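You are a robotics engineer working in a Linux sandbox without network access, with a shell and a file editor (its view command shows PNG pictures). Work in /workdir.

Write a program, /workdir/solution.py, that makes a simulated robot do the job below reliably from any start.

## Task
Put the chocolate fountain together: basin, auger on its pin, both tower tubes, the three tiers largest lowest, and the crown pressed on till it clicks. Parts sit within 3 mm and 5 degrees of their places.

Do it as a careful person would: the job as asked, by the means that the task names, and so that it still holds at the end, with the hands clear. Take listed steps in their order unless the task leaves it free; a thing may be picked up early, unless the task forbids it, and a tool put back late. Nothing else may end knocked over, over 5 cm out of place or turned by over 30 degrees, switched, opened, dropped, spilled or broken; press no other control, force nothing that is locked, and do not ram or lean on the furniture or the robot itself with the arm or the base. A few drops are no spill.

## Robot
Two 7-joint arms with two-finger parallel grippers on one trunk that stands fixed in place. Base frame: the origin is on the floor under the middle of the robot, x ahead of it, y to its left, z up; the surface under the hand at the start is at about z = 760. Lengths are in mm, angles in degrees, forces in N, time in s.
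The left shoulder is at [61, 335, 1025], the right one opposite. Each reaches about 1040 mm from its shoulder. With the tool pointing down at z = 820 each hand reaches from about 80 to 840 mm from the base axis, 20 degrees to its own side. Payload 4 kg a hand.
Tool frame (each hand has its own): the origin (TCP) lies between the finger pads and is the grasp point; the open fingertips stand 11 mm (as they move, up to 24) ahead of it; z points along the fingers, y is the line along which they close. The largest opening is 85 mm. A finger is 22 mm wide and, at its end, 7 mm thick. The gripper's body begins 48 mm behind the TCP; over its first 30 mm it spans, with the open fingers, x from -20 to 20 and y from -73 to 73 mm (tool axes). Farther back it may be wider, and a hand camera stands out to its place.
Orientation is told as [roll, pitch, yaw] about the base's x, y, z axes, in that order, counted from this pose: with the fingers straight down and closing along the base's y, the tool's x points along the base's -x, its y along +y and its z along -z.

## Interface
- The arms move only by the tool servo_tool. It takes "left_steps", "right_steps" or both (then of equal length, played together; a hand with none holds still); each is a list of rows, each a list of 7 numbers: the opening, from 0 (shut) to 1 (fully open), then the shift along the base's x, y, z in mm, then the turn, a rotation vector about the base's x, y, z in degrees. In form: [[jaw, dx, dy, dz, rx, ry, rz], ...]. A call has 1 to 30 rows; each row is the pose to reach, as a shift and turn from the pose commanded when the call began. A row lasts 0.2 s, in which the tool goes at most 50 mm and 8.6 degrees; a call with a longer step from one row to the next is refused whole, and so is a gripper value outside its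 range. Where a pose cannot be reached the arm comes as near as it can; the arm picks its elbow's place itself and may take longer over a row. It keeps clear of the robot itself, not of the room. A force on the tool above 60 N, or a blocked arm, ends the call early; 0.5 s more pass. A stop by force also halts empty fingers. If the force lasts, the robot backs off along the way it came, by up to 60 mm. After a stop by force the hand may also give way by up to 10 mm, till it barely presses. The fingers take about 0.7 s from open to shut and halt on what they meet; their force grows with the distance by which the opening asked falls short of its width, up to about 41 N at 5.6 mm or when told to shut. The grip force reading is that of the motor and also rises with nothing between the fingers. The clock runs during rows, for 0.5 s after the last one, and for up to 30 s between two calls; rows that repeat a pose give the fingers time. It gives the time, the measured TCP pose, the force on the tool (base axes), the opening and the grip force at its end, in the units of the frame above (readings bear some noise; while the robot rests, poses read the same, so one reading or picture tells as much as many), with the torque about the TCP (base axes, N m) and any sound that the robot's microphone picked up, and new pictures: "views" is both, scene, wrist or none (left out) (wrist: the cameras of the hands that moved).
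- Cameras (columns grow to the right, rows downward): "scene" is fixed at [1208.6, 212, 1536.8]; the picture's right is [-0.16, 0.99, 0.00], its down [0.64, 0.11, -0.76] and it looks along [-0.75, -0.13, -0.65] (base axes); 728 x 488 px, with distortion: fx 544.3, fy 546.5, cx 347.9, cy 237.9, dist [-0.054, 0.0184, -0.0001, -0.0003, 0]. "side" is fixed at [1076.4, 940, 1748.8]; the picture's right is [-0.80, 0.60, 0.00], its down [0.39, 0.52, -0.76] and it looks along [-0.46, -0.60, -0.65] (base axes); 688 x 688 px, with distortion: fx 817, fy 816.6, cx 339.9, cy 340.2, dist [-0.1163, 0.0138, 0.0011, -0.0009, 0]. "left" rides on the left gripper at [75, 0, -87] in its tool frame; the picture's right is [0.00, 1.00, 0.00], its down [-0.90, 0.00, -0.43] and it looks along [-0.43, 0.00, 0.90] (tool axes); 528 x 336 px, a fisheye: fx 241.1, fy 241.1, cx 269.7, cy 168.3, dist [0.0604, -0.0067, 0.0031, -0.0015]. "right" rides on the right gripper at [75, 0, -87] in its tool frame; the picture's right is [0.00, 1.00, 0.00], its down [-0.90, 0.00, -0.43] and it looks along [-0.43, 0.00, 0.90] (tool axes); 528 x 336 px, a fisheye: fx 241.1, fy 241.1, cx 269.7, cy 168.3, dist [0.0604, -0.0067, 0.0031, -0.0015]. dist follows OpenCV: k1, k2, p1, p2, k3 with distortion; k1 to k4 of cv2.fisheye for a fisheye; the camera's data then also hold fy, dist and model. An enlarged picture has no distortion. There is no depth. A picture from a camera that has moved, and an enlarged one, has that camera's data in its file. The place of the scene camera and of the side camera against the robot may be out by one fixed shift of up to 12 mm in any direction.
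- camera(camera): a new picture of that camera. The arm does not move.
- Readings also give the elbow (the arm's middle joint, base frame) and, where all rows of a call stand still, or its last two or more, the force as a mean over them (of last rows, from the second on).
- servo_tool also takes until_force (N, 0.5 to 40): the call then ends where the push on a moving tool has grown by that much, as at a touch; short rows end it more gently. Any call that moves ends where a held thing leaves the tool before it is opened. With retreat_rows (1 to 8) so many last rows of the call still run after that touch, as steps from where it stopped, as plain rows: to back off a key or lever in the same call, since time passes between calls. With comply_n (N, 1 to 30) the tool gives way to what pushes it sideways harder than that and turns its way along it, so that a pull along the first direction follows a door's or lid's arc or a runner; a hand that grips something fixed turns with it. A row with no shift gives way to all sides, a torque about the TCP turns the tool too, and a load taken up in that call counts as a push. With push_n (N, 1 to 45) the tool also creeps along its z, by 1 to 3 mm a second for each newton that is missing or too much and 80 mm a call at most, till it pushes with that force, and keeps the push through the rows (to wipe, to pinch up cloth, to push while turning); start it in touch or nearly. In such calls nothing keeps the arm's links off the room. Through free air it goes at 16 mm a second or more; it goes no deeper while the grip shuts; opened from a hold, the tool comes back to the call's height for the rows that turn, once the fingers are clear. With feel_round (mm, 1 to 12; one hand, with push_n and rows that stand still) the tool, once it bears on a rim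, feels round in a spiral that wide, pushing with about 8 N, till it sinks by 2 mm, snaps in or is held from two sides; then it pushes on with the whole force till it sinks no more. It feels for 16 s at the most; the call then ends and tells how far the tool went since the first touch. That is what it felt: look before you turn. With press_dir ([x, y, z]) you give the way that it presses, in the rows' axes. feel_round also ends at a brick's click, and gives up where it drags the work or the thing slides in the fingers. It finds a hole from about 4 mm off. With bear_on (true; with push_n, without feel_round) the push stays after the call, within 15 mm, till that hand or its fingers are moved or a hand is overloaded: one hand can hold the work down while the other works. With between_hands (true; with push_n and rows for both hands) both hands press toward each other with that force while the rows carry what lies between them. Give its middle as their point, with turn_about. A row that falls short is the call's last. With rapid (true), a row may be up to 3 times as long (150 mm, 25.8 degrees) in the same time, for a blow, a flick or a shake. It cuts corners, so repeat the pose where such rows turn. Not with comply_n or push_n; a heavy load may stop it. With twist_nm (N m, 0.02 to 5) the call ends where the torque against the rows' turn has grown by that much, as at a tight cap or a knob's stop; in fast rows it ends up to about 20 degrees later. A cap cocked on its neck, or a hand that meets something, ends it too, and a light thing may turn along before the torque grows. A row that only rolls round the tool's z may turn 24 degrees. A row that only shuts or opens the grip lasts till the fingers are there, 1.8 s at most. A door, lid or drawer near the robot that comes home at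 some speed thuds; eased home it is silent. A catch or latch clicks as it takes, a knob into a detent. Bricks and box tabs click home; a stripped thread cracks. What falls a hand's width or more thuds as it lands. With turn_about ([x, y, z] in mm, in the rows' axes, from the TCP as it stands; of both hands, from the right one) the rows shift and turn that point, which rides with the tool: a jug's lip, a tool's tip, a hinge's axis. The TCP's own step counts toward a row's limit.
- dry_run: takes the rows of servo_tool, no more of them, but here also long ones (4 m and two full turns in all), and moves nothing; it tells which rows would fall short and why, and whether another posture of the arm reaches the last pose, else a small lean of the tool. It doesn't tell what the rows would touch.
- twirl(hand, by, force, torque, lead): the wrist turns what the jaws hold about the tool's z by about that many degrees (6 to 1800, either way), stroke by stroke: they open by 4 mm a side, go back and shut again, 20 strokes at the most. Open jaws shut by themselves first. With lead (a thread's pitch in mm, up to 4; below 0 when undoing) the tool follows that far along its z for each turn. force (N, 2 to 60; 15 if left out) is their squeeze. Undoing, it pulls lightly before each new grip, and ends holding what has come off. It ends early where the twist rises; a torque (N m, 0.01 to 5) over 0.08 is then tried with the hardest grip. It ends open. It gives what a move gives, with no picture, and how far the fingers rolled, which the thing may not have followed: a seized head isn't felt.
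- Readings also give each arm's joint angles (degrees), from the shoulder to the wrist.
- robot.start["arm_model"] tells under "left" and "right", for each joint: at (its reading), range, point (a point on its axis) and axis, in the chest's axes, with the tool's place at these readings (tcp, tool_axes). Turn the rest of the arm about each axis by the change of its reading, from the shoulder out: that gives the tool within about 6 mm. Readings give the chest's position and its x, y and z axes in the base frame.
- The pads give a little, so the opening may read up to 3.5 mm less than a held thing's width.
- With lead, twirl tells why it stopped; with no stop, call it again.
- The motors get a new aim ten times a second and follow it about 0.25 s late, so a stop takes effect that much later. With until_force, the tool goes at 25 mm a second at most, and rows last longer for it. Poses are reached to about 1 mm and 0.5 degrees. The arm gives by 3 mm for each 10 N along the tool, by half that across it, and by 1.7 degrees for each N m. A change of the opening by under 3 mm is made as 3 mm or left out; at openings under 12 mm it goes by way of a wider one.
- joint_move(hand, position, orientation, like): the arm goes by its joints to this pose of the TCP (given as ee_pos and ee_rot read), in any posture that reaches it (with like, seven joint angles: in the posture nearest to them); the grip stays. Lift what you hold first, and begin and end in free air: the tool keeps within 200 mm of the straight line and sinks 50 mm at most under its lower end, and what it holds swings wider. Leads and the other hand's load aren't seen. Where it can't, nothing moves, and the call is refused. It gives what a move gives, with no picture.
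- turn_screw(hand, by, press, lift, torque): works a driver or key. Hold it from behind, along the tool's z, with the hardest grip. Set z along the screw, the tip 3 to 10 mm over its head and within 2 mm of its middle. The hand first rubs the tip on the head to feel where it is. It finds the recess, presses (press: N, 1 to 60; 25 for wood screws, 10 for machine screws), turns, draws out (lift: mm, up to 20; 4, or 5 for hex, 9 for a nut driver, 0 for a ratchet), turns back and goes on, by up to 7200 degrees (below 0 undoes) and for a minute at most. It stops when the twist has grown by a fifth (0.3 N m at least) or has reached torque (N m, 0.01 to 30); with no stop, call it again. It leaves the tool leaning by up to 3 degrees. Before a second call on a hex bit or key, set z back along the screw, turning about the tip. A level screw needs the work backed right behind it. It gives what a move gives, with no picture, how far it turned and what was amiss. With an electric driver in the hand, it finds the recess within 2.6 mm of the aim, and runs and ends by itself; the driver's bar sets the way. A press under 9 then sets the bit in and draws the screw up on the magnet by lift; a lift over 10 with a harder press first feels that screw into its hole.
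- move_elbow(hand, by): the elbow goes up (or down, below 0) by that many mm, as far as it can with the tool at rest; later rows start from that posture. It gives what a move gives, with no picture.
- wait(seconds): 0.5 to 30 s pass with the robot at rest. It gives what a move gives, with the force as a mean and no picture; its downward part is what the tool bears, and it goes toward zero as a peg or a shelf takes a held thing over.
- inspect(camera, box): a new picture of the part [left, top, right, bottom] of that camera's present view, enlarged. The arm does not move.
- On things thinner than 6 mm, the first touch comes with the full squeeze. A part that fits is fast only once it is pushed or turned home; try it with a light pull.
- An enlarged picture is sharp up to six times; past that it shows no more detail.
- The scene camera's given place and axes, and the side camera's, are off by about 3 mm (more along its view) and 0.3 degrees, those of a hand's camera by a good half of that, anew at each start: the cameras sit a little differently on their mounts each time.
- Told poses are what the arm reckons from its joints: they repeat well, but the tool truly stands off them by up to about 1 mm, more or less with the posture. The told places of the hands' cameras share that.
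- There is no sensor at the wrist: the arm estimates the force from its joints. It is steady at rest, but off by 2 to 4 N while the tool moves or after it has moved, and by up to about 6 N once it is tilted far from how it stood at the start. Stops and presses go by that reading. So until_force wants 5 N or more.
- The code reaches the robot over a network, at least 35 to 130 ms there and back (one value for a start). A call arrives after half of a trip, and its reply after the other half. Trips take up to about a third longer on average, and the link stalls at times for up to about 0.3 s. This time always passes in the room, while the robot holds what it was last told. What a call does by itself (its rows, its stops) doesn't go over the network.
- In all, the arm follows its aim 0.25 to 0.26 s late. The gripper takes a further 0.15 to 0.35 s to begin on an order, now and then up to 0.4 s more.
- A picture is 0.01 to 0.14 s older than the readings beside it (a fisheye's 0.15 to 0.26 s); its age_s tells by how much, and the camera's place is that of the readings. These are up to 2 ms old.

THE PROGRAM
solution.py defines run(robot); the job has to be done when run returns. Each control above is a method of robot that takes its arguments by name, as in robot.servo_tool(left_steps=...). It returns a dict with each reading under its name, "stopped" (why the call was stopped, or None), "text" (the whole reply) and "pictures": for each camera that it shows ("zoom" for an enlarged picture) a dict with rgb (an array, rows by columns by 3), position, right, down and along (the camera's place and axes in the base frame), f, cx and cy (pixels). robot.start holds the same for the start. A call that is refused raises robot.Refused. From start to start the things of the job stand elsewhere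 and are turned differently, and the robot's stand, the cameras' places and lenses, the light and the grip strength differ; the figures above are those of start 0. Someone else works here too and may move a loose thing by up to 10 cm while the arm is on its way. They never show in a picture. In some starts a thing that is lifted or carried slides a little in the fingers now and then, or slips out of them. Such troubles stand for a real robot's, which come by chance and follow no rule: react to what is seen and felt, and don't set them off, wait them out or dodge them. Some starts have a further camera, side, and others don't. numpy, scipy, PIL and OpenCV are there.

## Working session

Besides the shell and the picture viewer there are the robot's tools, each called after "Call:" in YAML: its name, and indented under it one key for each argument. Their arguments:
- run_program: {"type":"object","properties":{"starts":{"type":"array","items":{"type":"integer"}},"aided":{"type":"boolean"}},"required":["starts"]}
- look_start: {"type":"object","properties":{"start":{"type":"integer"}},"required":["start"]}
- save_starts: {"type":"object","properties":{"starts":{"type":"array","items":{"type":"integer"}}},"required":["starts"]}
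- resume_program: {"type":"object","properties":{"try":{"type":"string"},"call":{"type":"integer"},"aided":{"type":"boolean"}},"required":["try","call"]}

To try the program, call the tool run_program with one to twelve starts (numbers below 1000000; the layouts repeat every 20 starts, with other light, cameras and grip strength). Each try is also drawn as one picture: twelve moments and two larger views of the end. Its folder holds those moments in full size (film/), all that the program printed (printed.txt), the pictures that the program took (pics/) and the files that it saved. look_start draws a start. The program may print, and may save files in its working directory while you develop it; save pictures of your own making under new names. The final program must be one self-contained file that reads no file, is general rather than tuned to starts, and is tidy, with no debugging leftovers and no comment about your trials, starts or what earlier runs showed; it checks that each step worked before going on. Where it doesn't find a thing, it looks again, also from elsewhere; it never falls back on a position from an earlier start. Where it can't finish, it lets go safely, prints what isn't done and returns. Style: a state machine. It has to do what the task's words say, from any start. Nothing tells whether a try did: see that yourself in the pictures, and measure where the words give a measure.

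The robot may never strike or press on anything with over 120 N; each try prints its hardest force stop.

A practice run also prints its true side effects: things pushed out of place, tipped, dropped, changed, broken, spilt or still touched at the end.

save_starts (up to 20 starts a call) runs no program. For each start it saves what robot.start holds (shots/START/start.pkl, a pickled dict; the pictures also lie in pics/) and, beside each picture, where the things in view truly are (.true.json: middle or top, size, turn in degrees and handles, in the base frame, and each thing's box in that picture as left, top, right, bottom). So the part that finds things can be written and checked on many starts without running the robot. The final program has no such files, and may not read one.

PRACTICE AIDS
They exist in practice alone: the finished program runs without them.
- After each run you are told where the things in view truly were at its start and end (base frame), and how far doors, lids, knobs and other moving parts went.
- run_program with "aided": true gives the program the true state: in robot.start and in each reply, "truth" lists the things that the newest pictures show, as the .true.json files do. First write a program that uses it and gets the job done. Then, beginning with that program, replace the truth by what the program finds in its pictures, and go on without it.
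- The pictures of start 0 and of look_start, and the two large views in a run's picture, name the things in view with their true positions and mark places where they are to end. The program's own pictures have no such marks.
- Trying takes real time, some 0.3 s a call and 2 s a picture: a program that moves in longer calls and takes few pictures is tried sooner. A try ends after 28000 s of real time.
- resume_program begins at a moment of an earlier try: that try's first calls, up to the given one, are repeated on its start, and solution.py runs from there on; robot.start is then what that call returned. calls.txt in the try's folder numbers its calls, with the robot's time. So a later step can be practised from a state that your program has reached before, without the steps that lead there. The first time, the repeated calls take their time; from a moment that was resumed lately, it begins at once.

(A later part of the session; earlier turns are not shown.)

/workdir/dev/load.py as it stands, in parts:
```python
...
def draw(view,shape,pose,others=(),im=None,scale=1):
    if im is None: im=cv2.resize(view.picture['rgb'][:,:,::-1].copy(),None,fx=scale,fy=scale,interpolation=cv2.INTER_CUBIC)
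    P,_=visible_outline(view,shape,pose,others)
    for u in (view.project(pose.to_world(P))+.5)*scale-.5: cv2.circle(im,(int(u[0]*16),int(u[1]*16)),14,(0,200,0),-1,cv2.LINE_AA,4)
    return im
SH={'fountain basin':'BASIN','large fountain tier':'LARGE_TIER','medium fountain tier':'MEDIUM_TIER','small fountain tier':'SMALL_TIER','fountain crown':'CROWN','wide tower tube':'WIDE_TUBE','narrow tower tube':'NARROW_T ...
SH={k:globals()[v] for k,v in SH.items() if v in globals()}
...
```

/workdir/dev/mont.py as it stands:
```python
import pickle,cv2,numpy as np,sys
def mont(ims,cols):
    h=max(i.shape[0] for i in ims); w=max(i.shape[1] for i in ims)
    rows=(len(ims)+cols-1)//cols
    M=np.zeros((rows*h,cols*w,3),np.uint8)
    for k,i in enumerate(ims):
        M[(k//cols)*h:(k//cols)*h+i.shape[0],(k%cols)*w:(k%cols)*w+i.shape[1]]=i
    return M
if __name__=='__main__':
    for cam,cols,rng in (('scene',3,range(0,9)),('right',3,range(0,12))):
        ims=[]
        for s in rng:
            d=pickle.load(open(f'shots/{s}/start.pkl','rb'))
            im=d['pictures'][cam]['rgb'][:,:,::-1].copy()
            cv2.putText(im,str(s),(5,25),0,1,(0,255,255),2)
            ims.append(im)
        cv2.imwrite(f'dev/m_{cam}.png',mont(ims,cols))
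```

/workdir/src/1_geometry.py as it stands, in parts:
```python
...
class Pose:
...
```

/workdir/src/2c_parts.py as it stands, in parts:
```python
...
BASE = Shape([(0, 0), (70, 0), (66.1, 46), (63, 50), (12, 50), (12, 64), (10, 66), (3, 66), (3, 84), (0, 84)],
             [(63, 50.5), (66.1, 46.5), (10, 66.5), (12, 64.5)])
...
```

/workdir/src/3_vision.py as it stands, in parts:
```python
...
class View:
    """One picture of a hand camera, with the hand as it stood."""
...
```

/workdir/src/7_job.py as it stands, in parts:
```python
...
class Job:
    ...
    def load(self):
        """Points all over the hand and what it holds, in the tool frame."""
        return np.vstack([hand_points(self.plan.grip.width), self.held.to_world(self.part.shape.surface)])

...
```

```bash
cd /workdir; cat src/5_arm.py src/6_plan.py
```

```text
# ---------------------------------------------------------------------------- the arms

CEILING = 1060.0                # a hand that keeps above this clears everything on the table


class Trouble(Exception):
    """A step did not go as planned."""


class Kinematics:
    """An arm's joints, to judge poses before going there and to choose the posture for them."""

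    EASY = np.array([10, 25, -30, 75, 10, 85, 0.0])
    ROOM = np.array([25, 20, 25, 15, 25, 12, 35.0])

    def __init__(self, model, chest):
        self.at, self.limits = np.array(model['at']), np.array(model['range'])
        self.points = chest.to_world(np.array(model['point']))
        self.axes = unit(np.array(model['axis'])) @ chest.axes.T
        self.tool = chest @ Pose(model['tcp'], Rotation.from_matrix(np.transpose(model['tool_axes'])).as_matrix())

    def chain(self, joints):
        """For each row of joint angles: the TCP, the tool's axes, and each joint's point and axis."""
        turn, shift = np.tile(np.eye(3), (len(joints), 1, 1)), np.zeros((len(joints), 3))
        points, axes = [], []
        for point, axis, angle in zip(self.points, self.axes, (joints - self.at).T):
            points.append(turn @ point + shift)
            axes.append(turn @ axis)
            turn = turn @ rotation(np.outer(angle, axis))
            shift = points[-1] - turn @ point
        return turn @ self.tool.p + shift, turn @ self.tool.axes, np.stack(points, 1), np.stack(axes, 1)

    def solve(self, poses, near=None):
        """A posture for each pose (elbow up, or near the given ones) and its strain, infinite if out of reach."""
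        places, frames = np.array([pose.p for pose in poses]), np.array([pose.axes for pose in poses])
        joints = np.tile(self.EASY, (len(poses), 1)) if near is None else np.array(near, float)
        low, high = self.limits[:, 0] + self.ROOM, self.limits[:, 1] - self.ROOM
        for _ in range(30):
            tcp, tool, points, axes = self.chain(joints)
            error = np.hstack([places - tcp, 5 * rotation_vector(frames @ tool.transpose(0, 2, 1))])
            slope = np.concatenate([np.radians(np.cross(axes, tcp[:, None] - points)), 5 * axes], 2)
            over = joints - joints.clip(low, high)
            weight = 0.02 * (over != 0) + [0, 0, 0.002, 0, 0, 0, 0]
            pull = -0.02 * over - 0.002 * (joints - self.EASY) * [0, 0, 1, 0, 0, 0, 0]
            step = np.linalg.solve(slope @ slope.transpose(0, 2, 1) + np.eye(7) * (weight[:, None] + 0.02),
                                   slope @ error[..., None] + pull[..., None])[..., 0]
            joints = joints + step * 25 / np.maximum(abs(step).max(1, keepdims=True), 25)
            joints = wrap(joints) if near is None else joints
        strain = ((over / self.ROOM) ** 2).sum(1) * 10 + ((joints[:, 2] - self.EASY[2]) / 60) ** 2
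        sound = (np.linalg.norm(error, axis=1) < 3) & (abs(over) < self.ROOM - 3).all(1) & (points[:, 3, 2] > 1150)
        return joints, np.where(sound, strain, np.inf)


class Arm:
    """One arm with its hand and camera."""

    def __init__(self, robot, side):
        self.robot, self.side = robot, side
        start = robot.start
        self.kinematics = Kinematics(start['arm_model'][side], Pose(start['chest position'], np.transpose(start['chest axes'])))
        self.sounds = ''
        self.note(start)
        self.jaw = min(self.opening, 85.0)
        self.lens = start['pictures'][side]
        axes = np.transpose([self.lens[key] for key in ('right', 'down', 'along')])
        self.mount = self.pose.inverse() @ Pose(self.lens['position'], Rotation.from_matrix(axes).as_matrix())

    def note(self, reply):
        def read(name):
            return np.array(reply[f'{self.side}_{name}'], float)

        self.pose = Pose(read('ee_pos'), Rotation.from_euler('xyz', read('ee_rot'), degrees=True).as_matrix() @ FINGERS_DOWN)
        self.opening, self.force, self.joints = float(read('grip_width')), read('force'), read('joint angles')
        self.sounds += str(reply.get('heard') or '')
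        return reply

    def row(self, pose):
        turn = rotation_vector(pose.axes @ self.pose.axes.T)
        return [float(x) for x in (self.jaw / 85, *(pose.p - self.pose.p), *turn)]

    def play(self, rows, **options):
        """Plays the rows and tells whether something stopped them."""
        return bool(self.note(self.robot.servo_tool(**{f'{self.side}_steps': rows}, **options))['stopped'])

    def slide(self, goal, step=35.0, **options):
        """Goes straight toward the goal and tells whether something stopped the hand."""
        distance, angle = self.pose.gap_to(goal)
        count = int(max(1, np.ceil(distance / step), np.ceil(angle / 7.5)))
        if count > 28:
            return self.slide(self.pose.toward(goal, 0.5), step, **options) or self.slide(goal, step, **options)
        return self.play([self.row(self.pose.toward(goal, k / count)) for k in range(1, count + 1)], **options)

    def move(self, *goals, step=35.0, **options):
        """Goes through the goals, which must be free and in reach."""
        for goal in goals:
            if self.slide(goal, step, **options):
                raise Trouble(f'the {self.side} hand met something on its way')
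            distance, angle = self.pose.gap_to(goal)
            if distance > 6 or angle > 4:
                raise Trouble(f'the {self.side} hand fell short of its goal')

    def can_follow(self, goals):
        rows = [self.row(goal) for goal in goals]
        return 'every row is in reach' in self.robot.dry_run(**{f'{self.side}_steps': rows})['text']

    def swing(self, goal, posture):
        """Goes by the joints, so as to arrive in that posture."""
        angles = Rotation.from_matrix(goal.axes @ FINGERS_DOWN).as_euler('xyz', degrees=True)
        try:
            reply = self.robot.joint_move(hand=self.side, position=goal.p.tolist(), orientation=angles.tolist(),
                                          like=[float(angle) for angle in posture])
        except self.robot.Refused as refusal:
            raise Trouble(str(refusal))
        if self.note(reply)['stopped']:
            raise Trouble(reply['stopped'])

    def aloft(self, pose):
        """The pose raised over the ceiling, and drawn toward the shoulder as far as the reach demands."""
        lowest = pose.to_world(hand_points(85))[:, 2].min()
        raised = pose.shifted(UP * max(0, CEILING - lowest))
        wrist = raised.p - 310 * raised.z - self.kinematics.points[1]
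        spare = np.sqrt(max(690 ** 2 - wrist[2] ** 2, 0)) - np.hypot(*wrist[:2])
        return raised.shifted(unit(wrist * [1, 1, 0]) * min(0, spare))

    def rise(self):
        if self.pose.to_world(hand_points(85))[:, 2].min() < CEILING - 5:
            self.slide(self.aloft(self.pose))

    def fly(self, goal, posture):
        """Takes the empty hand over everything to the goal, or to over it if it lies under the ceiling."""
        self.rise()
        above = self.aloft(goal)
        self.swing(above, self.kinematics.solve([above], [posture])[0][0])

    def set_jaw(self, opening):
        self.jaw = float(np.clip(opening, 0, 85))
        self.play([self.row(self.pose)] * 2)

    def settle(self):
        self.note(self.robot.wait(seconds=0.5))

    def view(self, picture=None):
        """A view from where the hand is; without a picture it only tells what would be seen."""
        return View(picture or self.lens, self.pose @ self.mount, self.pose, self.opening)

    def look(self):
        self.settle()
        return self.view(self.robot.camera(camera=self.side)['pictures'][self.side])

    def look_at(self, shape, pose, margin=14.0):
        """An enlarged view of the shape at that pose."""
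        self.settle()
        view = self.view()
        uv = view.project(pose.to_world(shape.surface))
        size = np.array(self.lens['rgb'].shape[1::-1])
        half = np.clip(np.ptp(uv, axis=0).max() / 2 + margin * view.pixels_per_mm(pose.p), 40, size[1] / 2 - 2)
        middle = np.clip((uv.min(0) + uv.max(0)) / 2, half + 1, size - half - 1)
        box = [int(x) for x in (*(middle - half), *(middle + half))]
        return self.view(self.robot.inspect(camera=self.side, box=box)['pictures']['zoom'])

    def lookout(self, target, slant, yaws, distance=None):
        """The easiest of the yaws from which to see the target at that slant: a pose and its posture."""
        inward = np.clip(slant, 5, 22)
        if distance is None:
            distance = max((CEILING + 105 - target[2]) / np.cos(np.radians(slant)), 190)
        sight = self.mount.p + distance * rotation([0, -inward, 0]) @ UP
        poses = [Pose(target - axes @ sight, axes) for axes in (hand_axes(yaw, inward - slant) for yaw in yaws)]
        postures, strain = self.kinematics.solve(poses)
        best = np.argmin(strain + abs(postures - self.joints).max(1) / 100)
        if not np.isfinite(strain[best]):
            raise Trouble(f'the {self.side} hand cannot get a view of it')
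        return poses[best], postures[best]


# ---------------------------------------------------------------------------- planning

class Room:
    """What is in the way: the things that have been found, and the hull of whatever else was seen."""

    CELL = 6.0

    def __init__(self):
        self.things = {}
        self.distances = None

    def others(self, *names):
        return [thing for name, thing in self.things.items() if name not in names]

    def take_hull(self, survey):
        solid = survey.hull(self.CELL)
        cells = np.argwhere(solid)
        points = cells * self.CELL + [*survey.CORNER, TABLE + self.CELL]
        for shape, pose in self.things.values():
            local = pose.to_local(points)
            inside = shape.radius + 10 - np.hypot(local[:, 0], local[:, 1])
            shadow = (inside > 0) & (local[:, 2] < shape.height + 10 + 1.5 * inside) & (pose.z[2] > 0.7)
            solid[tuple(cells[shadow | (shape.distance(local) < 14)].T)] = False
        labels, _ = ndimage.label(solid)
        solid &= (np.bincount(labels.ravel()) > 60)[labels]
        self.distances = ndimage.distance_transform_edt(~np.pad(solid, ((0, 0), (0, 0), (0, 10)))) * self.CELL - self.CELL / 2

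    def clearances(self, points, *ignored):
        """For sets of points (..., n, 3): how near each set comes to the hull, and to each thing."""
        cells = np.moveaxis((points - [*Survey.CORNER, TABLE + self.CELL]) / self.CELL, -1, 0)
        gaps = [ndimage.map_coordinates(self.distances, cells, order=1, mode='nearest')]
        gaps += [shape.distance(pose.to_local(points)) for shape, pose in self.others(*ignored)]
        return np.stack([gap.min(-1) for gap in gaps], -1)

    def crowding(self, poses, points, *ignored):
        """A cost for each pose of the points, and for the way straight up from it."""
        world = np.array([[pose.to_world(points) + UP * rise for rise in (0, 25, 60, 110)] for pose in poses])
        gaps = self.clearances(world, *ignored).min(1)
        low = world[:, 0, :, 2].min(1) < TABLE + 1.5
        return ((np.maximum(22 - gaps, 0) / 4) ** 2 + 150 * (gaps < 2)).sum(1) + np.where(low, np.inf, 0)

    def way_up(self, pose, points, name):
        """A level shift, mostly none, after which the points can rise past whatever overhangs them."""
        shifts = [np.zeros(3)] + [rotation([0, 0, yaw]) @ [reach, 0, 0] for reach in (20, 35, 50) for yaw in range(0, 360, 30)]
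        world = pose.to_world(points)
        costs = []
        for shift in shifts:
            steps = [shift / 2] + [shift + UP * rise for rise in range(0, 130, 12)]
            gaps = self.clearances(world + np.array(steps)[:, None], name).min(0)
            costs.append((np.maximum(12 - gaps, 0) ** 2).sum() + np.linalg.norm(shift))
        return shifts[int(np.argmin(costs))]

    def way_across(self, start, goal, points, name):
        """Goals that take the points up from the start, clear across, and down to the goal."""
        for z in start.p[2] + np.arange(0, 300, 15):
            up, over = (pose.shifted(UP * max(0, z - pose.p[2])) for pose in (start, goal))
            world = np.array([up.toward(over, share).to_world(points) for share in np.linspace(0, 1, 25)])
            lowest = world[..., 2].min()
            if lowest > CEILING - 20 or (lowest > TABLE + 105 and self.clearances(world, name).min() > 18):
                break
        return [up, over, goal]


@dataclass
class Plan:
    """How one hand takes one part to the tower."""

    grip: Grip
    opening: float
    hand: Pose                  # in the part's frame
    yaw: float                  # of the part on the tower
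    pick_posture: np.ndarray
    place_posture: np.ndarray
    cost: float


def make_plan(arm, part, room, seat, yaws):
    """The cheapest way for the arm to take the part to its seat at one of the yaws, if there is any."""
    pose = room.things[part.name][1]
    upright = pose.z[2] > 0.7
    down = -pose.axes[2]
    best = None
    for rank, grip in enumerate(part.grips if upright else part.side_grips):
        spins = np.arange(0, 360, 15) if upright else [np.degrees(np.arctan2(down[1], down[0])) + 180 * (grip.lean > 0)]
        hands = [grip.hand(spin) for spin in spins]
        picks = [pose @ hand for hand in hands]
        postures, costs = arm.kinematics.solve(picks)
        costs += arm.kinematics.solve([arm.aloft(pick) for pick in picks], postures)[1] / 2 + rank * (4 if upright else 0.3)
        openings = np.minimum(grip.width + np.array([22, 10]), 85)
        crowding = np.array([room.crowding(picks, hand_points(opening), part.name) for opening in openings]) + [[0], [6]]
        costs += crowding.min(0)
        for k in np.argsort(costs)[:3]:
            if not np.isfinite(costs[k]):
                break
            places = [Pose(seat, rotation([0, 0, yaw])) @ hands[k] for yaw in yaws]
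            ends, extra = arm.kinematics.solve(places)
            extra += arm.kinematics.solve([place.shifted(UP * 120) for place in places], ends)[1]
            extra += room.crowding(places, hand_points(grip.width + 14), part.name) + abs(ends - postures[k]).max(1) / 30
            extra += [max(0, 4 * place.z[1] * SIDE[arm.side]) ** 3 for place in places]
            j = np.argmin(extra)
            if np.isfinite(extra[j]) and (best is None or costs[k] + extra[j] < best.cost):
                best = Plan(grip, float(openings[crowding[:, k].argmin()]), hands[k], yaws[j], postures[k], ends[j], costs[k] + extra[j])
    return best
```

```bash
cd /workdir; cat src/7_job.py; cat dev/debug.py; cat dev/build.sh
```

```text
# ---------------------------------------------------------------------------- the job

def rests(shape):
    """Sets of poses in which a loose part may be found."""
    if not shape.slender:
        return [[standing()]]
    return [[standing(), standing(TABLE + STAND)], [lying(shape, yaw) for yaw in range(0, 360, 10)]]


def measure(view, shape, guess, others, reach=8):
    """The pose of a loose part near the guess, and how many times over it matches well enough."""
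    middle = guess.to_world(UP * shape.height / 2)
    spins = range(0, 360, 20) if shape is AUGER else [0]
    if guess.z[2] > 0.7:
        levels = [TABLE, TABLE + STAND] if shape.slender else [TABLE]
        poses = [Pose([*middle[:2], level]) for level in levels]
        spread, enough = [1.5, 1.5, 0.5, 0, 0, 10 * (shape is AUGER)], 0.45
    else:
        yaw = np.degrees(np.arctan2(guess.z[1], guess.z[0]))
        poses = [lying(shape, yaw + turn + end).shifted(middle * [1, 1, 0]) for turn in range(-8, 9, 4) for end in (0, 180)]
        spread, enough = [1.5, 1.5, 0.5, 0.5, 0.5, 3], 0.26
    guesses = [pose.nudged([0, 0, 0, 0, 0, spin]) for pose in poses for spin in spins]
    pose, match = fit([view], shape, guesses, level_grid(reach), spread, others, np.eye(3))
    return pose, match / enough


class Job:
    """The state machine: each state is a method that returns the next one."""

    TRIES = 5                   # for each part
    ALL_ROUND = np.arange(0, 360, 30)

    def __init__(self, robot):
        self.arms = {side: Arm(robot, side) for side in SIDE}
        self.room = Room()
        self.todo = list(PARTS)
        self.tries = 0
        self.calibrated = False
        self.axis = None        # the base's foot
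        self.pin_yaw = 0.0
        self.arm = self.plan = self.held = self.picked_at = None

    def run(self):
        state = self.survey
        while state:
            try:
                state = state()
            except Trouble as trouble:
                print(f'{self.part.name if self.todo else "end"}: {trouble}')
                self.tries += 1
                state = self.recover if self.tries < self.TRIES + 2 else None
        print('Not done: ' + ', '.join(part.name for part in self.todo) if self.todo else 'The fountain is together.')

    @property
    def part(self):
        return self.todo[0]

    @property
    def built(self):
        return [part for part in PARTS if part not in self.todo]

    @property
    def watcher(self):
        return next(arm for arm in self.arms.values() if arm is not self.arm)

    def seat_of(self, part, yaw=0.0):
        return Pose(self.axis + UP * part.seat, rotation([0, 0, yaw]))

    def set_axis(self, point):
        self.axis = np.array([point[0], point[1], TABLE])
        self.room.things['base'] = (BASE, Pose(self.axis))
        self.room.things.update({part.name: (part.shape, self.seat_of(part)) for part in self.built})

    # ------------------------------------------------------------------ looking

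    def park(self, arm):
        """Takes the hand aside, to where it has the tower in view if that has been found."""
        sign = SIDE[arm.side]
        if self.axis is None:
            pose = Pose([330, 430 * sign, 1090], hand_axes(30 * sign))
            arm.fly(pose, arm.kinematics.solve([pose])[0][0])
        else:
            arm.fly(*arm.lookout(self.axis + UP * 70, 50, -sign * np.array([60, 75, 90])))

    def use(self, arm):
        """Gives the work to this arm, and sends the other aside."""
        if arm is not self.arm:
            self.arm = arm
            self.park(self.watcher)
        return arm

    def arm_for(self, point):
        middle = 0 if self.axis is None else self.axis[1] / 2
        return self.arms['left' if point[1] > middle + 20 else 'right']

    def close_look(self, shape, pose, arm=None):
        middle = pose.to_world(UP * shape.height / 2)
        arm = self.use(arm or self.arm_for(middle))
        arm.fly(*arm.lookout(middle, 20, self.ALL_ROUND))
        return arm.look_at(shape, pose, 22)

    def survey(self):
        """Looks over the whole table, from other places each time, and finds what is still loose."""
        self.arm, views = None, []
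        offset = np.array([(0, 0), (-35, 50), (30, -50)][self.tries % 3])
        for side, arm in self.arms.items():
            self.use(arm).set_jaw(85)
            for x, y, yaw, lean in ((350, 450, 30, 0), (350, 150, 10, 0), (560, 170, 10, -15), (560, 450, 30, -15),
                                    (560, 450, 180, 0), (560, 150, 180, 0)):
                pose = Pose([x + offset[0], (y + offset[1]) * SIDE[side], 1085], hand_axes(yaw * SIDE[side], lean))
                arm.fly(pose, arm.kinematics.solve([pose])[0][0])
                views.append((arm, arm.look()))
        self.find_base(Survey([view for _, view in views]))
        for arm, view in views:
            view.camera = view.hand @ arm.mount
        survey = Survey([view for _, view in views])
        self.find_parts(survey)
        self.room.take_hull(survey)
        if self.part.name not in self.room.things:
            raise Trouble('it is nowhere to be seen')
        return self.approach

    def find_base(self, survey):
        shape, level = (BASIN, PARTS[0].seat) if self.built else (BASE, 0)
        for _, guess in survey.candidates(shape, [standing(TABLE + level)], 3):
            tower = [(part.shape, guess.shifted(UP * (part.seat - level))) for part in self.built[1:]]
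            pose, match = fit([self.close_look(shape, guess)], shape, [guess], level_grid(8), [2, 2, 3, 0, 0, 0], tower)
            if match > 0.5:
                self.set_axis(pose.p)
                if not self.calibrated:
                    self.set_axis(np.mean([self.calibrate(arm) for arm in self.arms.values()], 0))
                    self.calibrated = True
                return
        raise Trouble('the base is nowhere to be seen')

    def calibrate(self, arm):
        """Finds how the camera truly sits on the hand, and where the base is, from views all round it."""
        self.use(arm)
        base, views = Pose(self.axis), []
        for yaw, slant, distance in ((0, 20, 330), (0, 20, 230), (90, -30, 270), (180, 20, 230), (270, 10, 330)):
            pose, posture = arm.lookout(base.p + UP * 60, slant, (yaw + np.array([0, 20, 40])) * SIDE[arm.side], distance)
            arm.fly(pose, posture)
            arm.move(pose, until_force=10)
            views.append(arm.look_at(BASE, base, 8))

        def place(q, view):
            return view.camera @ view.camera.nudged(q[:6]).inverse() @ base.shifted(q[6:])

        q, match = align([(view, *visible_outline(view, BASE, base)) for view in views], place,
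                         [2.5, 2.5, 2.5, 0.25, 0.25, 0.25, 3, 3, 0.5], (3, 3, 3, 2, 2, 1.5) + FINE)
        if match < 0.55:
            raise Trouble('the views of the base do not agree')
        arm.mount = arm.mount.nudged(q[:6])
        for view in views:
            view.camera = view.hand @ arm.mount
        base = base.shifted(q[6:])
        pins = [fit([view], PIN, [base.nudged([0, 0, 0, 0, 0, yaw]) for yaw in range(0, 90, 10)],
                    grid(*np.eye(3)[:2], 1, 0.5), [0.5, 0.5, 0, 0, 0, 6]) for view in views]
        self.pin_yaw = np.degrees(np.angle(sum(match * np.exp(4j * np.radians(pin.yaw)) for pin, match in pins))) / 4
        return base.p

    def find_parts(self, survey):
        """Goes over the likely places with a close look at each, until every loose part is found."""
        for part in self.todo:
            self.room.things.pop(part.name, None)
        seen = []
        for count in (2, 6):
            for kind in (0, 1):
                likely = [(score, part, pose) for part in self.todo if part.name not in self.room.things
                          for poses in rests(part.shape)[kind:kind + 1]
                          for score, pose in survey.candidates(part.shape, poses, count + 2)]
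                for score, part, guess in sorted(likely, key=lambda entry: -entry[0]):
                    middle = guess.to_world(UP * part.shape.height / 2)
                    taken = any(np.hypot(*(middle - pose.to_world(UP * shape.height / 2))[:2]) < shape.radius
                                for shape, pose in self.room.things.values())
                    tried = any(k == kind and np.hypot(*(middle - point)[:2]) < 6 for k, point in seen)
                    if part.name in self.room.things or taken or tried or score < (0.42, 0.8)[kind] - 0.04 * (count - 2):
                        continue
                    seen.append((kind, middle))
                    self.identify(part.shape, guess)

    def identify(self, shape, guess):
        """Notes which of the missing parts, if any, is at the guess."""
        try:
            view = self.close_look(shape, guess)
        except Trouble:
            return
        middle = guess.to_world(UP * shape.height / 2)
        found = [(*measure(view, part.shape, Pose(middle - guess.z * part.shape.height / 2, guess.axes), self.room.others()), part)
                 for part in self.todo if part.name not in self.room.things and (guess.z[2] > 0.7 or part.side_grips)]
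        pose, match, part = max(found, key=lambda entry: entry[1])
        if match > 1:
            self.room.things[part.name] = (part.shape, pose)

    def still_there(self, arm):
        """Measures the part afresh from where the hand is, and gives the pose in which to take it."""
        shape, pose = self.room.things[self.part.name]
        upright = pose.z[2] > 0.7
        turns = [0] if upright else [-4, 0, 4]
        middle = Pose(pose.to_world(UP * shape.height / 2))
        guesses = [middle.nudged([0, 0, 0, 0, 0, turn]) @ middle.inverse() @ pose for turn in turns]
        pose, match = fit([arm.look_at(shape, pose)], shape, guesses, level_grid(5),
                          [1.5, 1.5, 0.5, 0, 0, 2 * (shape.slender)], self.room.others(self.part.name), np.eye(3))
        if match < (0.33 if upright else 0.2):
            raise Trouble('it is no longer where it was')
        self.room.things[self.part.name] = (shape, pose)
        return pose @ self.plan.hand

    # ------------------------------------------------------------------ taking a part

    def approach(self):
        """Chooses hand and grip, and brings the open hand to just above the part."""
        part = self.part
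        if part.name not in self.room.things:
            return self.survey
        pose = self.room.things[part.name][1]
        yaws = self.pin_yaw + np.arange(0, 360, 90 if part.shape is AUGER else 15)
        near = self.arm_for(pose.p)
        for arm in sorted(self.arms.values(), key=lambda arm: arm is not near):
            self.plan = make_plan(arm, part, self.room, self.seat_of(part).p, yaws)
            if self.plan:
                break
        else:
            raise Trouble('neither hand can take it')
        self.use(arm).fly(pose @ self.plan.hand, self.plan.pick_posture)
        arm.set_jaw(85)
        arm.move(self.still_there(arm).shifted(UP * 70), step=25)
        return self.grasp

    def grasp(self):
        arm, grip = self.arm, self.plan.grip
        pick = self.still_there(arm)
        arm.set_jaw(self.plan.opening)
        arm.move(pick.shifted(UP * 45))
        arm.move(pick, step=10, until_force=7)
        arm.set_jaw(0)
        self.held, self.picked_at = arm.pose.inverse() @ self.room.things[self.part.name][1], arm.pose
        if abs(arm.opening - grip.width) > 4:
            raise Trouble(f'the fingers hold {arm.opening:.0f} mm and not {grip.width:.0f}')
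        return self.carry

    def holds(self):
        self.arm.settle()
        return self.held is not None and self.arm.opening > self.plan.grip.width - 5

    def load(self):
        """Points all over the hand and what it holds, in the tool frame."""
        return np.vstack([hand_points(self.plan.grip.width), self.held.to_world(self.part.shape.surface)])

    def hand_for(self, rise):
        """The hand's pose that holds the part that far over its seat."""
        return self.seat_of(self.part, self.plan.yaw).shifted(UP * rise) @ self.held.inverse()

    def clear_of_tower(self):
        """How far over its seat the part is clear of the tower's top."""
        return max([BASE.height] + [part.seat + part.shape.height for part in self.built]) - self.part.seat

    def transport(self, goal, then, posture):
        """Takes the held part up and across to the goal, from where the hand can go on to the next."""
        arm = self.arm
        up, over, goal = self.room.way_across(arm.pose, goal, self.load(), self.part.name)
        straight = arm.can_follow([up, over, goal, then])
        arm.move(up, step=25)
        if straight:
            arm.move(over)
        else:
            arm.swing(over, arm.kinematics.solve([over], [posture])[0][0])
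        arm.move(goal, step=20)

    def carry(self):
        arm = self.arm
        lifted = arm.pose.shifted(UP * 8)
        shift = self.room.way_up(lifted, self.load(), self.part.name)
        arm.move(lifted, lifted.shifted(shift) if shift.any() else lifted.shifted(UP * 20), step=8)
        self.transport(self.hand_for(self.clear_of_tower() + 25), self.hand_for(-8), self.plan.place_posture)
        return self.line_up

    # ------------------------------------------------------------------ putting it on

    def check_tower(self):
        """Has the other hand see that the tower is still where it was, and follows it if it is not."""
        watcher = self.watcher
        name, level = ('basin', PARTS[0].seat) if self.built else ('base', 0)
        shape, pose = self.room.things[name]
        others = self.room.others(name, self.part.name) + [(self.part.shape, self.arm.pose @ self.held)]
        found, match = fit([watcher.look_at(shape, pose)], shape, [pose], level_grid(8), [2, 2, 0.5, 0, 0, 0], others)
        if match < 0.25:
            raise Trouble('the tower is no longer where it was')
        if np.linalg.norm(found.p - pose.p) > 3:
            self.set_axis(found.p)

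    def check_grip(self):
        """Sees how the part sits in the fingers now."""
        arm, shape = self.arm, self.part.shape
        if not self.holds():
            raise Trouble('it has slipped out of the fingers')
        pads = arm.pose @ Pose(self.plan.grip.point)
        pose = arm.pose @ self.held
        guesses = [pads.nudged([0, 0, 0, 0, tilt, 0]) @ pads.inverse() @ pose for tilt in (0, -4, 4, -8, 8, -13, 13, -19, 19)]
        view = arm.look_at(shape, pose)
        pose, match = fit([view], shape, guesses, grid(arm.pose.axes[:, 0], arm.pose.z, 8),
                          [1.5, 0.7, 1.5, 0.3, 1.5, 1], axes=arm.pose.axes)
        if match < 0.3:
            raise Trouble('it sits badly in the fingers')
        self.held = arm.pose.inverse() @ pose

    def line_up(self):
        self.check_tower()
        self.check_grip()
        self.arm.move(self.hand_for(self.clear_of_tower() + 8), step=15)
        return self.lower

    def height_over_seat(self):
        return self.arm.pose.to_world(self.held.p)[2] - self.seat_of(self.part).p[2]

    def lower(self):
        """Lets the part down until it meets something, and feels for the way on if that is too soon."""
        arm = self.arm
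        arm.sounds = ''
        arm.slide(self.hand_for(-8), 8, until_force=8)
        for _ in range(2):
            if self.height_over_seat() < 2.5 or not self.holds():
                break
            arm.play([arm.row(arm.pose)] * 2, push_n=9, feel_round=4, press_dir=[0, 0, -1])
            arm.slide(arm.pose.shifted(-UP * (self.height_over_seat() + 8)), 8, until_force=8)
        if not self.holds():
            raise Trouble('it has slipped out of the fingers')
        if self.height_over_seat() > 2.5:
            raise Trouble(f'it stops {self.height_over_seat():.0f} mm short of its seat')
        return self.release

    def let_go(self):
        arm = self.arm
        arm.set_jaw(self.plan.grip.width + 14)
        self.held = None
        arm.slide(arm.pose.shifted(UP * 30), 10)

    def release(self):
        self.let_go()
        self.arm.move(self.arm.pose.shifted(UP * max(self.clear_of_tower(), 10)), step=20)
        return self.verify

    def verify(self):
        """Looks whether the part sits in its place."""
        part, arm = self.part, self.arm
        seat = self.seat_of(part, self.plan.yaw)
        arm.rise()
        arm.set_jaw(85)
        view = self.close_look(part.shape, seat, arm)
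        pose, match = fit([view], part.shape, [seat], level_grid(3), [1.5, 1.5, 2, 1.5, 1.5, 3], self.room.others(part.name))
        self.room.things[part.name] = (part.shape, pose)
        off = pose.p - seat.p
        if match < 0.3 or np.hypot(*off[:2]) > 2.8 or abs(off[2]) > 2.8 or angle_between(pose.z, UP) > 4:
            raise Trouble('it does not sit in its place')
        return self.press if part.shape is CROWN and 'snap' not in arm.sounds else self.next_part

    def press(self):
        """Presses the crown down by its rim, a little harder each step, till it clicks."""
        arm = self.arm
        opening = 2 * CROWN.radius - 9
        rim = self.room.things[self.part.name][1].to_world(UP * CROWN.height)
        touch = Pose(rim + UP * fingertip(opening), arm.pose.axes)
        arm.set_jaw(opening)
        arm.move(touch.shifted(UP * 12), step=25)
        arm.settle()
        unloaded = arm.force[2]
        arm.slide(touch.shifted(-UP * 8), 4, until_force=8)
        for _ in range(16):
            if 'snap' in arm.sounds or arm.force[2] - unloaded > 49:
                break
            arm.play([arm.row(arm.pose.shifted(-UP * 1.5))] * 2)
        arm.slide(touch.shifted(UP * 40), 10)
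        if 'snap' not in arm.sounds:
            raise Trouble('it has not clicked')
        return self.verify

    def next_part(self):
        self.todo.pop(0)
        self.tries = 0
        return self.approach if self.todo else self.finish

    # ------------------------------------------------------------------ ending and mending

    def recover(self):
        """Frees the hand, putting back what it holds, and starts over on the part or gives up."""
        arm = self.arm
        if self.held is not None:
            if self.holds() and arm.pose.gap_to(self.picked_at)[0] > 5:
                if np.hypot(*(arm.pose.to_world(self.held.p) - self.axis)[:2]) < 20:
                    arm.slide(arm.pose.shifted(UP * max(0, self.clear_of_tower() + 20 - self.height_over_seat())), 15)
                self.transport(self.picked_at.shifted(UP * 40), self.picked_at, self.plan.pick_posture)
                arm.slide(self.picked_at.shifted(-UP * 10), 8, until_force=6)
            self.let_go()
        for each in self.arms.values():
            each.rise()
        return self.survey if self.todo and self.tries < self.TRIES else self.finish

    def finish(self):
        for arm in self.arms.values():
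            self.park(arm)


def run(robot):
    Job(robot).run()


# ---- development logging
import time as _time, sys as _sys, pickle as _pickle
np.set_printoptions(precision=2, suppress=True, linewidth=200)
_TRUTH = {}; _FITS = []; _T = [0.0]; _JOB = []
_NAMES = {id(BASE): 'chocolate fountain base', id(PIN): 'chocolate fountain base', id(BASIN): 'fountain basin', id(AUGER): 'auger', id(WIDE_TUBE): 'wide tower tube',
          id(NARROW_TUBE): 'narrow tower tube', id(LARGE_TIER): 'large fountain tier', id(MEDIUM_TIER): 'medium fountain tier', id(SMALL_TIER): 'small fountain tier', id(CROWN): 'fountain crown'}
class _Spy:
    def __init__(s, r): s.r = r; s.start = r.start; s.Refused = r.Refused; s.n = 0
    def __getattr__(s, name):
        def call(**kw):
            s.n += 1
            try: o = getattr(s.r, name)(**kw)
            except s.r.Refused as e:
                print(f'   #{s.n} {name} REFUSED {e}'); raise
            for t in o.get('truth') or []: _TRUTH[t['name']] = t
            _T[0] = o.get('time', _T[0])
            extra = [l[:170] for l in o['text'].split('\n') if l and not l.startswith(('left_', 'right_', 'time', 'chest', 'left joints', 'right joints', 'every row', 'truth', 'picture'))]
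            if name not in ('inspect', 'camera') and (extra or o.get('stopped')):
                h = 'left' if 'left_steps' in kw or kw.get('hand') == 'left' else 'right'
                print(f'   #{s.n} {name}', o.get(h + '_ee_pos'), 'F', o.get(h + '_force'), 'w', o.get(h + '_grip_width'), extra)
            return o
        return call
_fit0 = fit
def fit(views, shape, guesses, shifts, spread, others=(), axes=None, tries=6):
    pose, match = _fit0(views, shape, guesses, shifts, spread, others, axes, tries)
    who = _sys._getframe(1).f_code.co_name; name = _NAMES.get(id(shape), '?'); t = _TRUTH.get(name)
    mid = pose.to_world(UP * shape.height / 2)
    if shape is not PIN and (who != 'measure' or match > 0.25):
        line = f'   {who} {name[:11]} m={match:.2f} mid={mid} tilt={angle_between(pose.z, UP):.1f}'
        line += f' moved={mid - guesses[0].to_world(UP * shape.height / 2)}' if who != 'measure' else ''
        if t and np.linalg.norm(mid - t['centre']) < 30: line += f" err={mid - t['centre']} ttilt={t['tilt']}" + (f" dyaw={wrap(pose.yaw - t['yaw']):.1f}" if shape is AUGER else '')
        print(line)
    if shape is not PIN and (who != 'measure' or match > 0.25):
        v = views[0]
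        _FITS.append(dict(who=who, name=name, pic=dict(v.picture, rgb=cv2.imencode('.jpg', v.picture['rgb'], [1, 97])[1]), camera=(v.camera.p, v.camera.axes), hand=(v.hand.p, v.hand.axes), opening=v.opening,
                          pose=(pose.p, pose.axes), guess=(guesses[0].p, guesses[0].axes), match=match, truth=t, others=[(_NAMES[id(s)], p.p, p.axes) for s, p in others]))
    return pose, match
_plan0 = make_plan
def make_plan(arm, part, room, seat, yaws):
    p = _plan0(arm, part, room, seat, yaws)
    print('   plan', arm.side, p and (p.grip, p.opening, round(p.yaw), p.pick_posture.round(), p.place_posture.round(), round(p.cost, 1)))
    return p
def _log(name):
    f = getattr(Job, name)
    def g(self, *a):
        if name in ('approach', 'survey', 'recover', 'press', 'finish'): print(f'{name} {self.part.name if self.todo else ""} t={_T[0]} #{_JOB[0].n}')
        r = f(self, *a)
        if name == 'calibrate': print('   calibrate', a[0].side, r, a[0].mount.p, round(self.pin_yaw, 1))
        if name == 'lower': print(f'   lowered {self.height_over_seat():.1f}', self.arm.joints)
        return r
    setattr(Job, name, g)
for _n in ('survey', 'approach', 'lower', 'recover', 'press', 'finish', 'calibrate'): _log(_n)
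_hull0 = Room.take_hull
def _hull(self, survey):
    _hull0(self, survey)
    _pickle.dump(dict(views=[(v.picture, (v.camera.p, v.camera.axes), (v.hand.p, v.hand.axes), v.opening) for v in survey.views],
                      things={k: (_NAMES[id(s)], p.p, p.axes) for k, (s, p) in self.things.items()}, truth=dict(_TRUTH)), open(f'survey{_JOB[0].n}.pkl', 'wb'))
Room.take_hull = _hull
def run(robot):
    spy = _Spy(robot); _JOB.append(spy)
    try: Job(spy).run()
    finally:
        _pickle.dump(_FITS, open('fits.pkl', 'wb')); print('calls', spy.n, 'time', _T[0], 'cpu', round(_time.process_time()))
#!/bin/sh
cd /workdir
export LC_ALL=C
cat src/1_*.py src/2_*.py src/2b*.py src/2c*.py src/[3-7]_*.py > solution.py
[ "$1" = debug ] && cat dev/debug.py >> solution.py
python3 -m py_compile solution.py && wc -l solution.py
```

```bash
cd /workdir; cat dev/load.py; ls runs/011_start0 runs/011_start0/film | head -40; ls dev
```

```text
import pickle,glob,sys,os,numpy as np,cv2
sys.path.insert(0,'/workdir/dev')
from mont import mont
for f in sorted(glob.glob('/workdir/src/*.py')): exec(compile(open(f).read(),f,'exec'),globals())
np.set_printoptions(precision=2,suppress=True,linewidth=160)
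STARTS=(21,24,26,28,30,31,35,36)
def data(s): return pickle.load(open(f'/workdir/runs/009_start{s}/data.pkl','rb'))
def told(pic): return Pose(pic['position'],np.stack([pic['right'],pic['down'],pic['along']],1))
def handpose(pos,rot): return Pose(pos,Rotation.from_euler('xyz',rot,degrees=True).as_matrix()@FINGERS_DOWN)
def view_of(r,fix=None):
    H=handpose(r['pos'],r['rot']); C=told(r['pic'])
    if fix is not None: C=H@fix[r['hand']]@H.inverse()@C
    return View(r['pic'],C,H,r['w'])
def draw(view,shape,pose,others=(),im=None,scale=1):
    if im is None: im=cv2.resize(view.picture['rgb'][:,:,::-1].copy(),None,fx=scale,fy=scale,interpolation=cv2.INTER_CUBIC)
    P,_=visible_outline(view,shape,pose,others)
    for u in (view.project(pose.to_world(P))+.5)*scale-.5: cv2.circle(im,(int(u[0]*16),int(u[1]*16)),14,(0,200,0),-1,cv2.LINE_AA,4)
    return im
SH={'fountain basin':'BASIN','large fountain tier':'LARGE_TIER','medium fountain tier':'MEDIUM_TIER','small fountain tier':'SMALL_TIER','fountain crown':'CROWN','wide tower tube':'WIDE_TUBE','narrow tower tube':'NARROW_TUBE','auger':'AUGER'}
SH={k:globals()[v] for k,v in SH.items() if v in globals()}
CAM=Pose([75,0,-87])
def calib(s):
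    f=f'/workdir/dev/fix{s}.pkl'
    if os.path.exists(f): return {h:Pose(*v) for h,v in pickle.load(open(f,'rb')).items()}
    D=data(s); B=np.array(D['T']['chocolate fountain base']['centre']); B[2]=760; out={}
    for h in SIDE:
        views=[view_of(r) for r in D['calib'] if r['hand']==h]; pose=Pose(B)
        def place(q,v): return v.hand@CAM.nudged(q[:6]).inverse().inverse().inverse().inverse()@Pose([0,0,0]) if 0 else v.hand@CAM@CAM.nudged(q[:6]).inverse()@v.hand.inverse()@pose.shifted(q[6:9])
        q,m=align([(v,*visible_outline(v,BASE,pose)) for v in views],place,[2,2,2,.2,.2,.2,3,3,.3],(3,3,3,2,2,2)+FINE)
        out[h]=CAM.nudged(q[:6])@CAM.inverse(); print(s,h,q,m)
    pickle.dump({h:(v.p,v.axes) for h,v in out.items()},open(f,'wb')); return out
def true_pose(t):
    return Pose([*t['centre'][:2],t['foot_top_z'][0]],rotation([0,0,t['yaw']]))
runs/011_start0:
calls.txt
film
film.png
fits.pkl
pics
printed.txt
solution.py
survey124.pkl
survey205.pkl

runs/011_start0/film:
00_0s.png
01_23s.png
02_73s.png
03_108s.png
04_155s.png
05_202s.png
06_288s.png
07_373s.png
08_517s.png
09_638s.png
10_837s.png
11_914s.png
build.sh
collect.py
debug.py
e1.png
e2.png
e3.png
e_foot.png
e_own.png
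e_side.png
ex1.py
ex2.py
ex3.py
ex4.py
ex5.py
fit1.py
fix21.pkl
fix24.pkl
fix26.pkl
fix28.pkl
fix30.pkl
fix31.pkl
fix35.pkl
fix36.pkl
lib0.py
load.py
m_right.png
m_scene.png
mont.py
proto.py
summ.py
t1.py
t10.py
t2.py
t3.py
t4.py
t5.py
t6.py
t7.py
t8.py
t9.py
```

```bash
cd /workdir; cat > dev/fits.py <<'E'
import sys; sys.path.insert(0,'/workdir/dev')
from load import *
NAME={'chocolate fountain base':BASE,**SH}
def fits(run): return pickle.load(open(f'/workdir/runs/{run}/fits.pkl','rb'))
def fview(f):
    pic=dict(f['pic'],rgb=cv2.imdecode(f['pic']['rgb'],1))
    return View(pic,Pose(*f['camera']),Pose(*f['hand']),f['opening'])
def fothers(f): return [(NAME[n],Pose(p,a)) for n,p,a in f['others']]
def fdraw(f,pose=None):
    v=fview(f); im=draw(v,NAME[f['name']],pose or Pose(*f['pose']),fothers(f))
    cv2.putText(im,f"{f['who']} {f['name']} {f['match']:.2f}",(4,18),0,0.6,(0,0,255),1)
    return im
if __name__=='__main__':
    F=fits(sys.argv[1]); sel=[f for f in F if sys.argv[2] in f['who'] and (len(sys.argv)<4 or sys.argv[3] in f['name'])]
    print(len(sel))
    ims=[cv2.resize(fdraw(f),(500,500),interpolation=cv2.INTER_AREA) for f in sel[:12]]
    while len(ims)%min(4,len(ims)): ims.append(ims[0]*0)
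    n=min(4,len(ims))
    cv2.imwrite('/workdir/dev/e1.png',np.vstack([np.hstack(ims[i:i+n]) for i in range(0,len(ims),n)]))
E
python3 dev/fits.py 011_start0 check_grip; python3 -c "
import sys; sys.path.insert(0,'dev')
from fits import *
for f in fits('011_start0'):
    if f['who']=='check_grip': print(f['pic']['rgb'].shape, fview(f).picture['rgb'].shape, f['truth'])
"
```

```text
8
(78075,) (528, 528, 3) {'name': 'fountain basin', 'centre': [506.0, 71.0, 888.0], 'size': [165.0, 165.0, 36.0], 'yaw': -114.0, 'tilt': 0, 'foot_top_z': [869.0, 906.0]}
(89238,) (528, 528, 3) {'name': 'auger', 'centre': [505.0, 71.0, 942.0], 'size': [23.0, 23.0, 140.0], 'yaw': -91.0, 'tilt': 0, 'foot_top_z': [872.0, 1012.0]}
(90841,) (528, 528, 3) {'name': 'wide tower tube', 'centre': [505.0, 70.0, 1028.0], 'size': [46.0, 46.0, 76.0], 'yaw': -92.0, 'tilt': 0, 'foot_top_z': [990.0, 1066.0]}
(95122,) (528, 528, 3) {'name': 'narrow tower tube', 'centre': [505.0, 70.0, 1035.0], 'size': [38.0, 38.0, 88.0], 'yaw': 174.0, 'tilt': 0, 'foot_top_z': [991.0, 1079.0]}
(77607,) (528, 528, 3) {'name': 'large fountain tier', 'centre': [505.0, 71.0, 1011.0], 'size': [116.0, 116.0, 38.0], 'yaw': -92.0, 'tilt': 0, 'foot_top_z': [991.0, 1030.0]}
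(91122,) (528, 528, 3) {'name': 'medium fountain tier', 'centre': [505.0, 70.0, 1011.0], 'size': [92.0, 92.0, 41.0], 'yaw': -86.0, 'tilt': 0, 'foot_top_z': [991.0, 1032.0]}
(90606,) (528, 528, 3) {'name': 'small fountain tier', 'centre': [505.0, 70.0, 1009.0], 'size': [70.0, 70.0, 35.0], 'yaw': -104.0, 'tilt': 0, 'foot_top_z': [992.0, 1027.0]}
(91547,) (528, 528, 3) {'name': 'fountain crown', 'centre': [504.0, 70.0, 1002.0], 'size': [54.0, 54.0, 22.0], 'yaw': 160.0, 'tilt': 0, 'foot_top_z': [991.0, 1013.0]}
```

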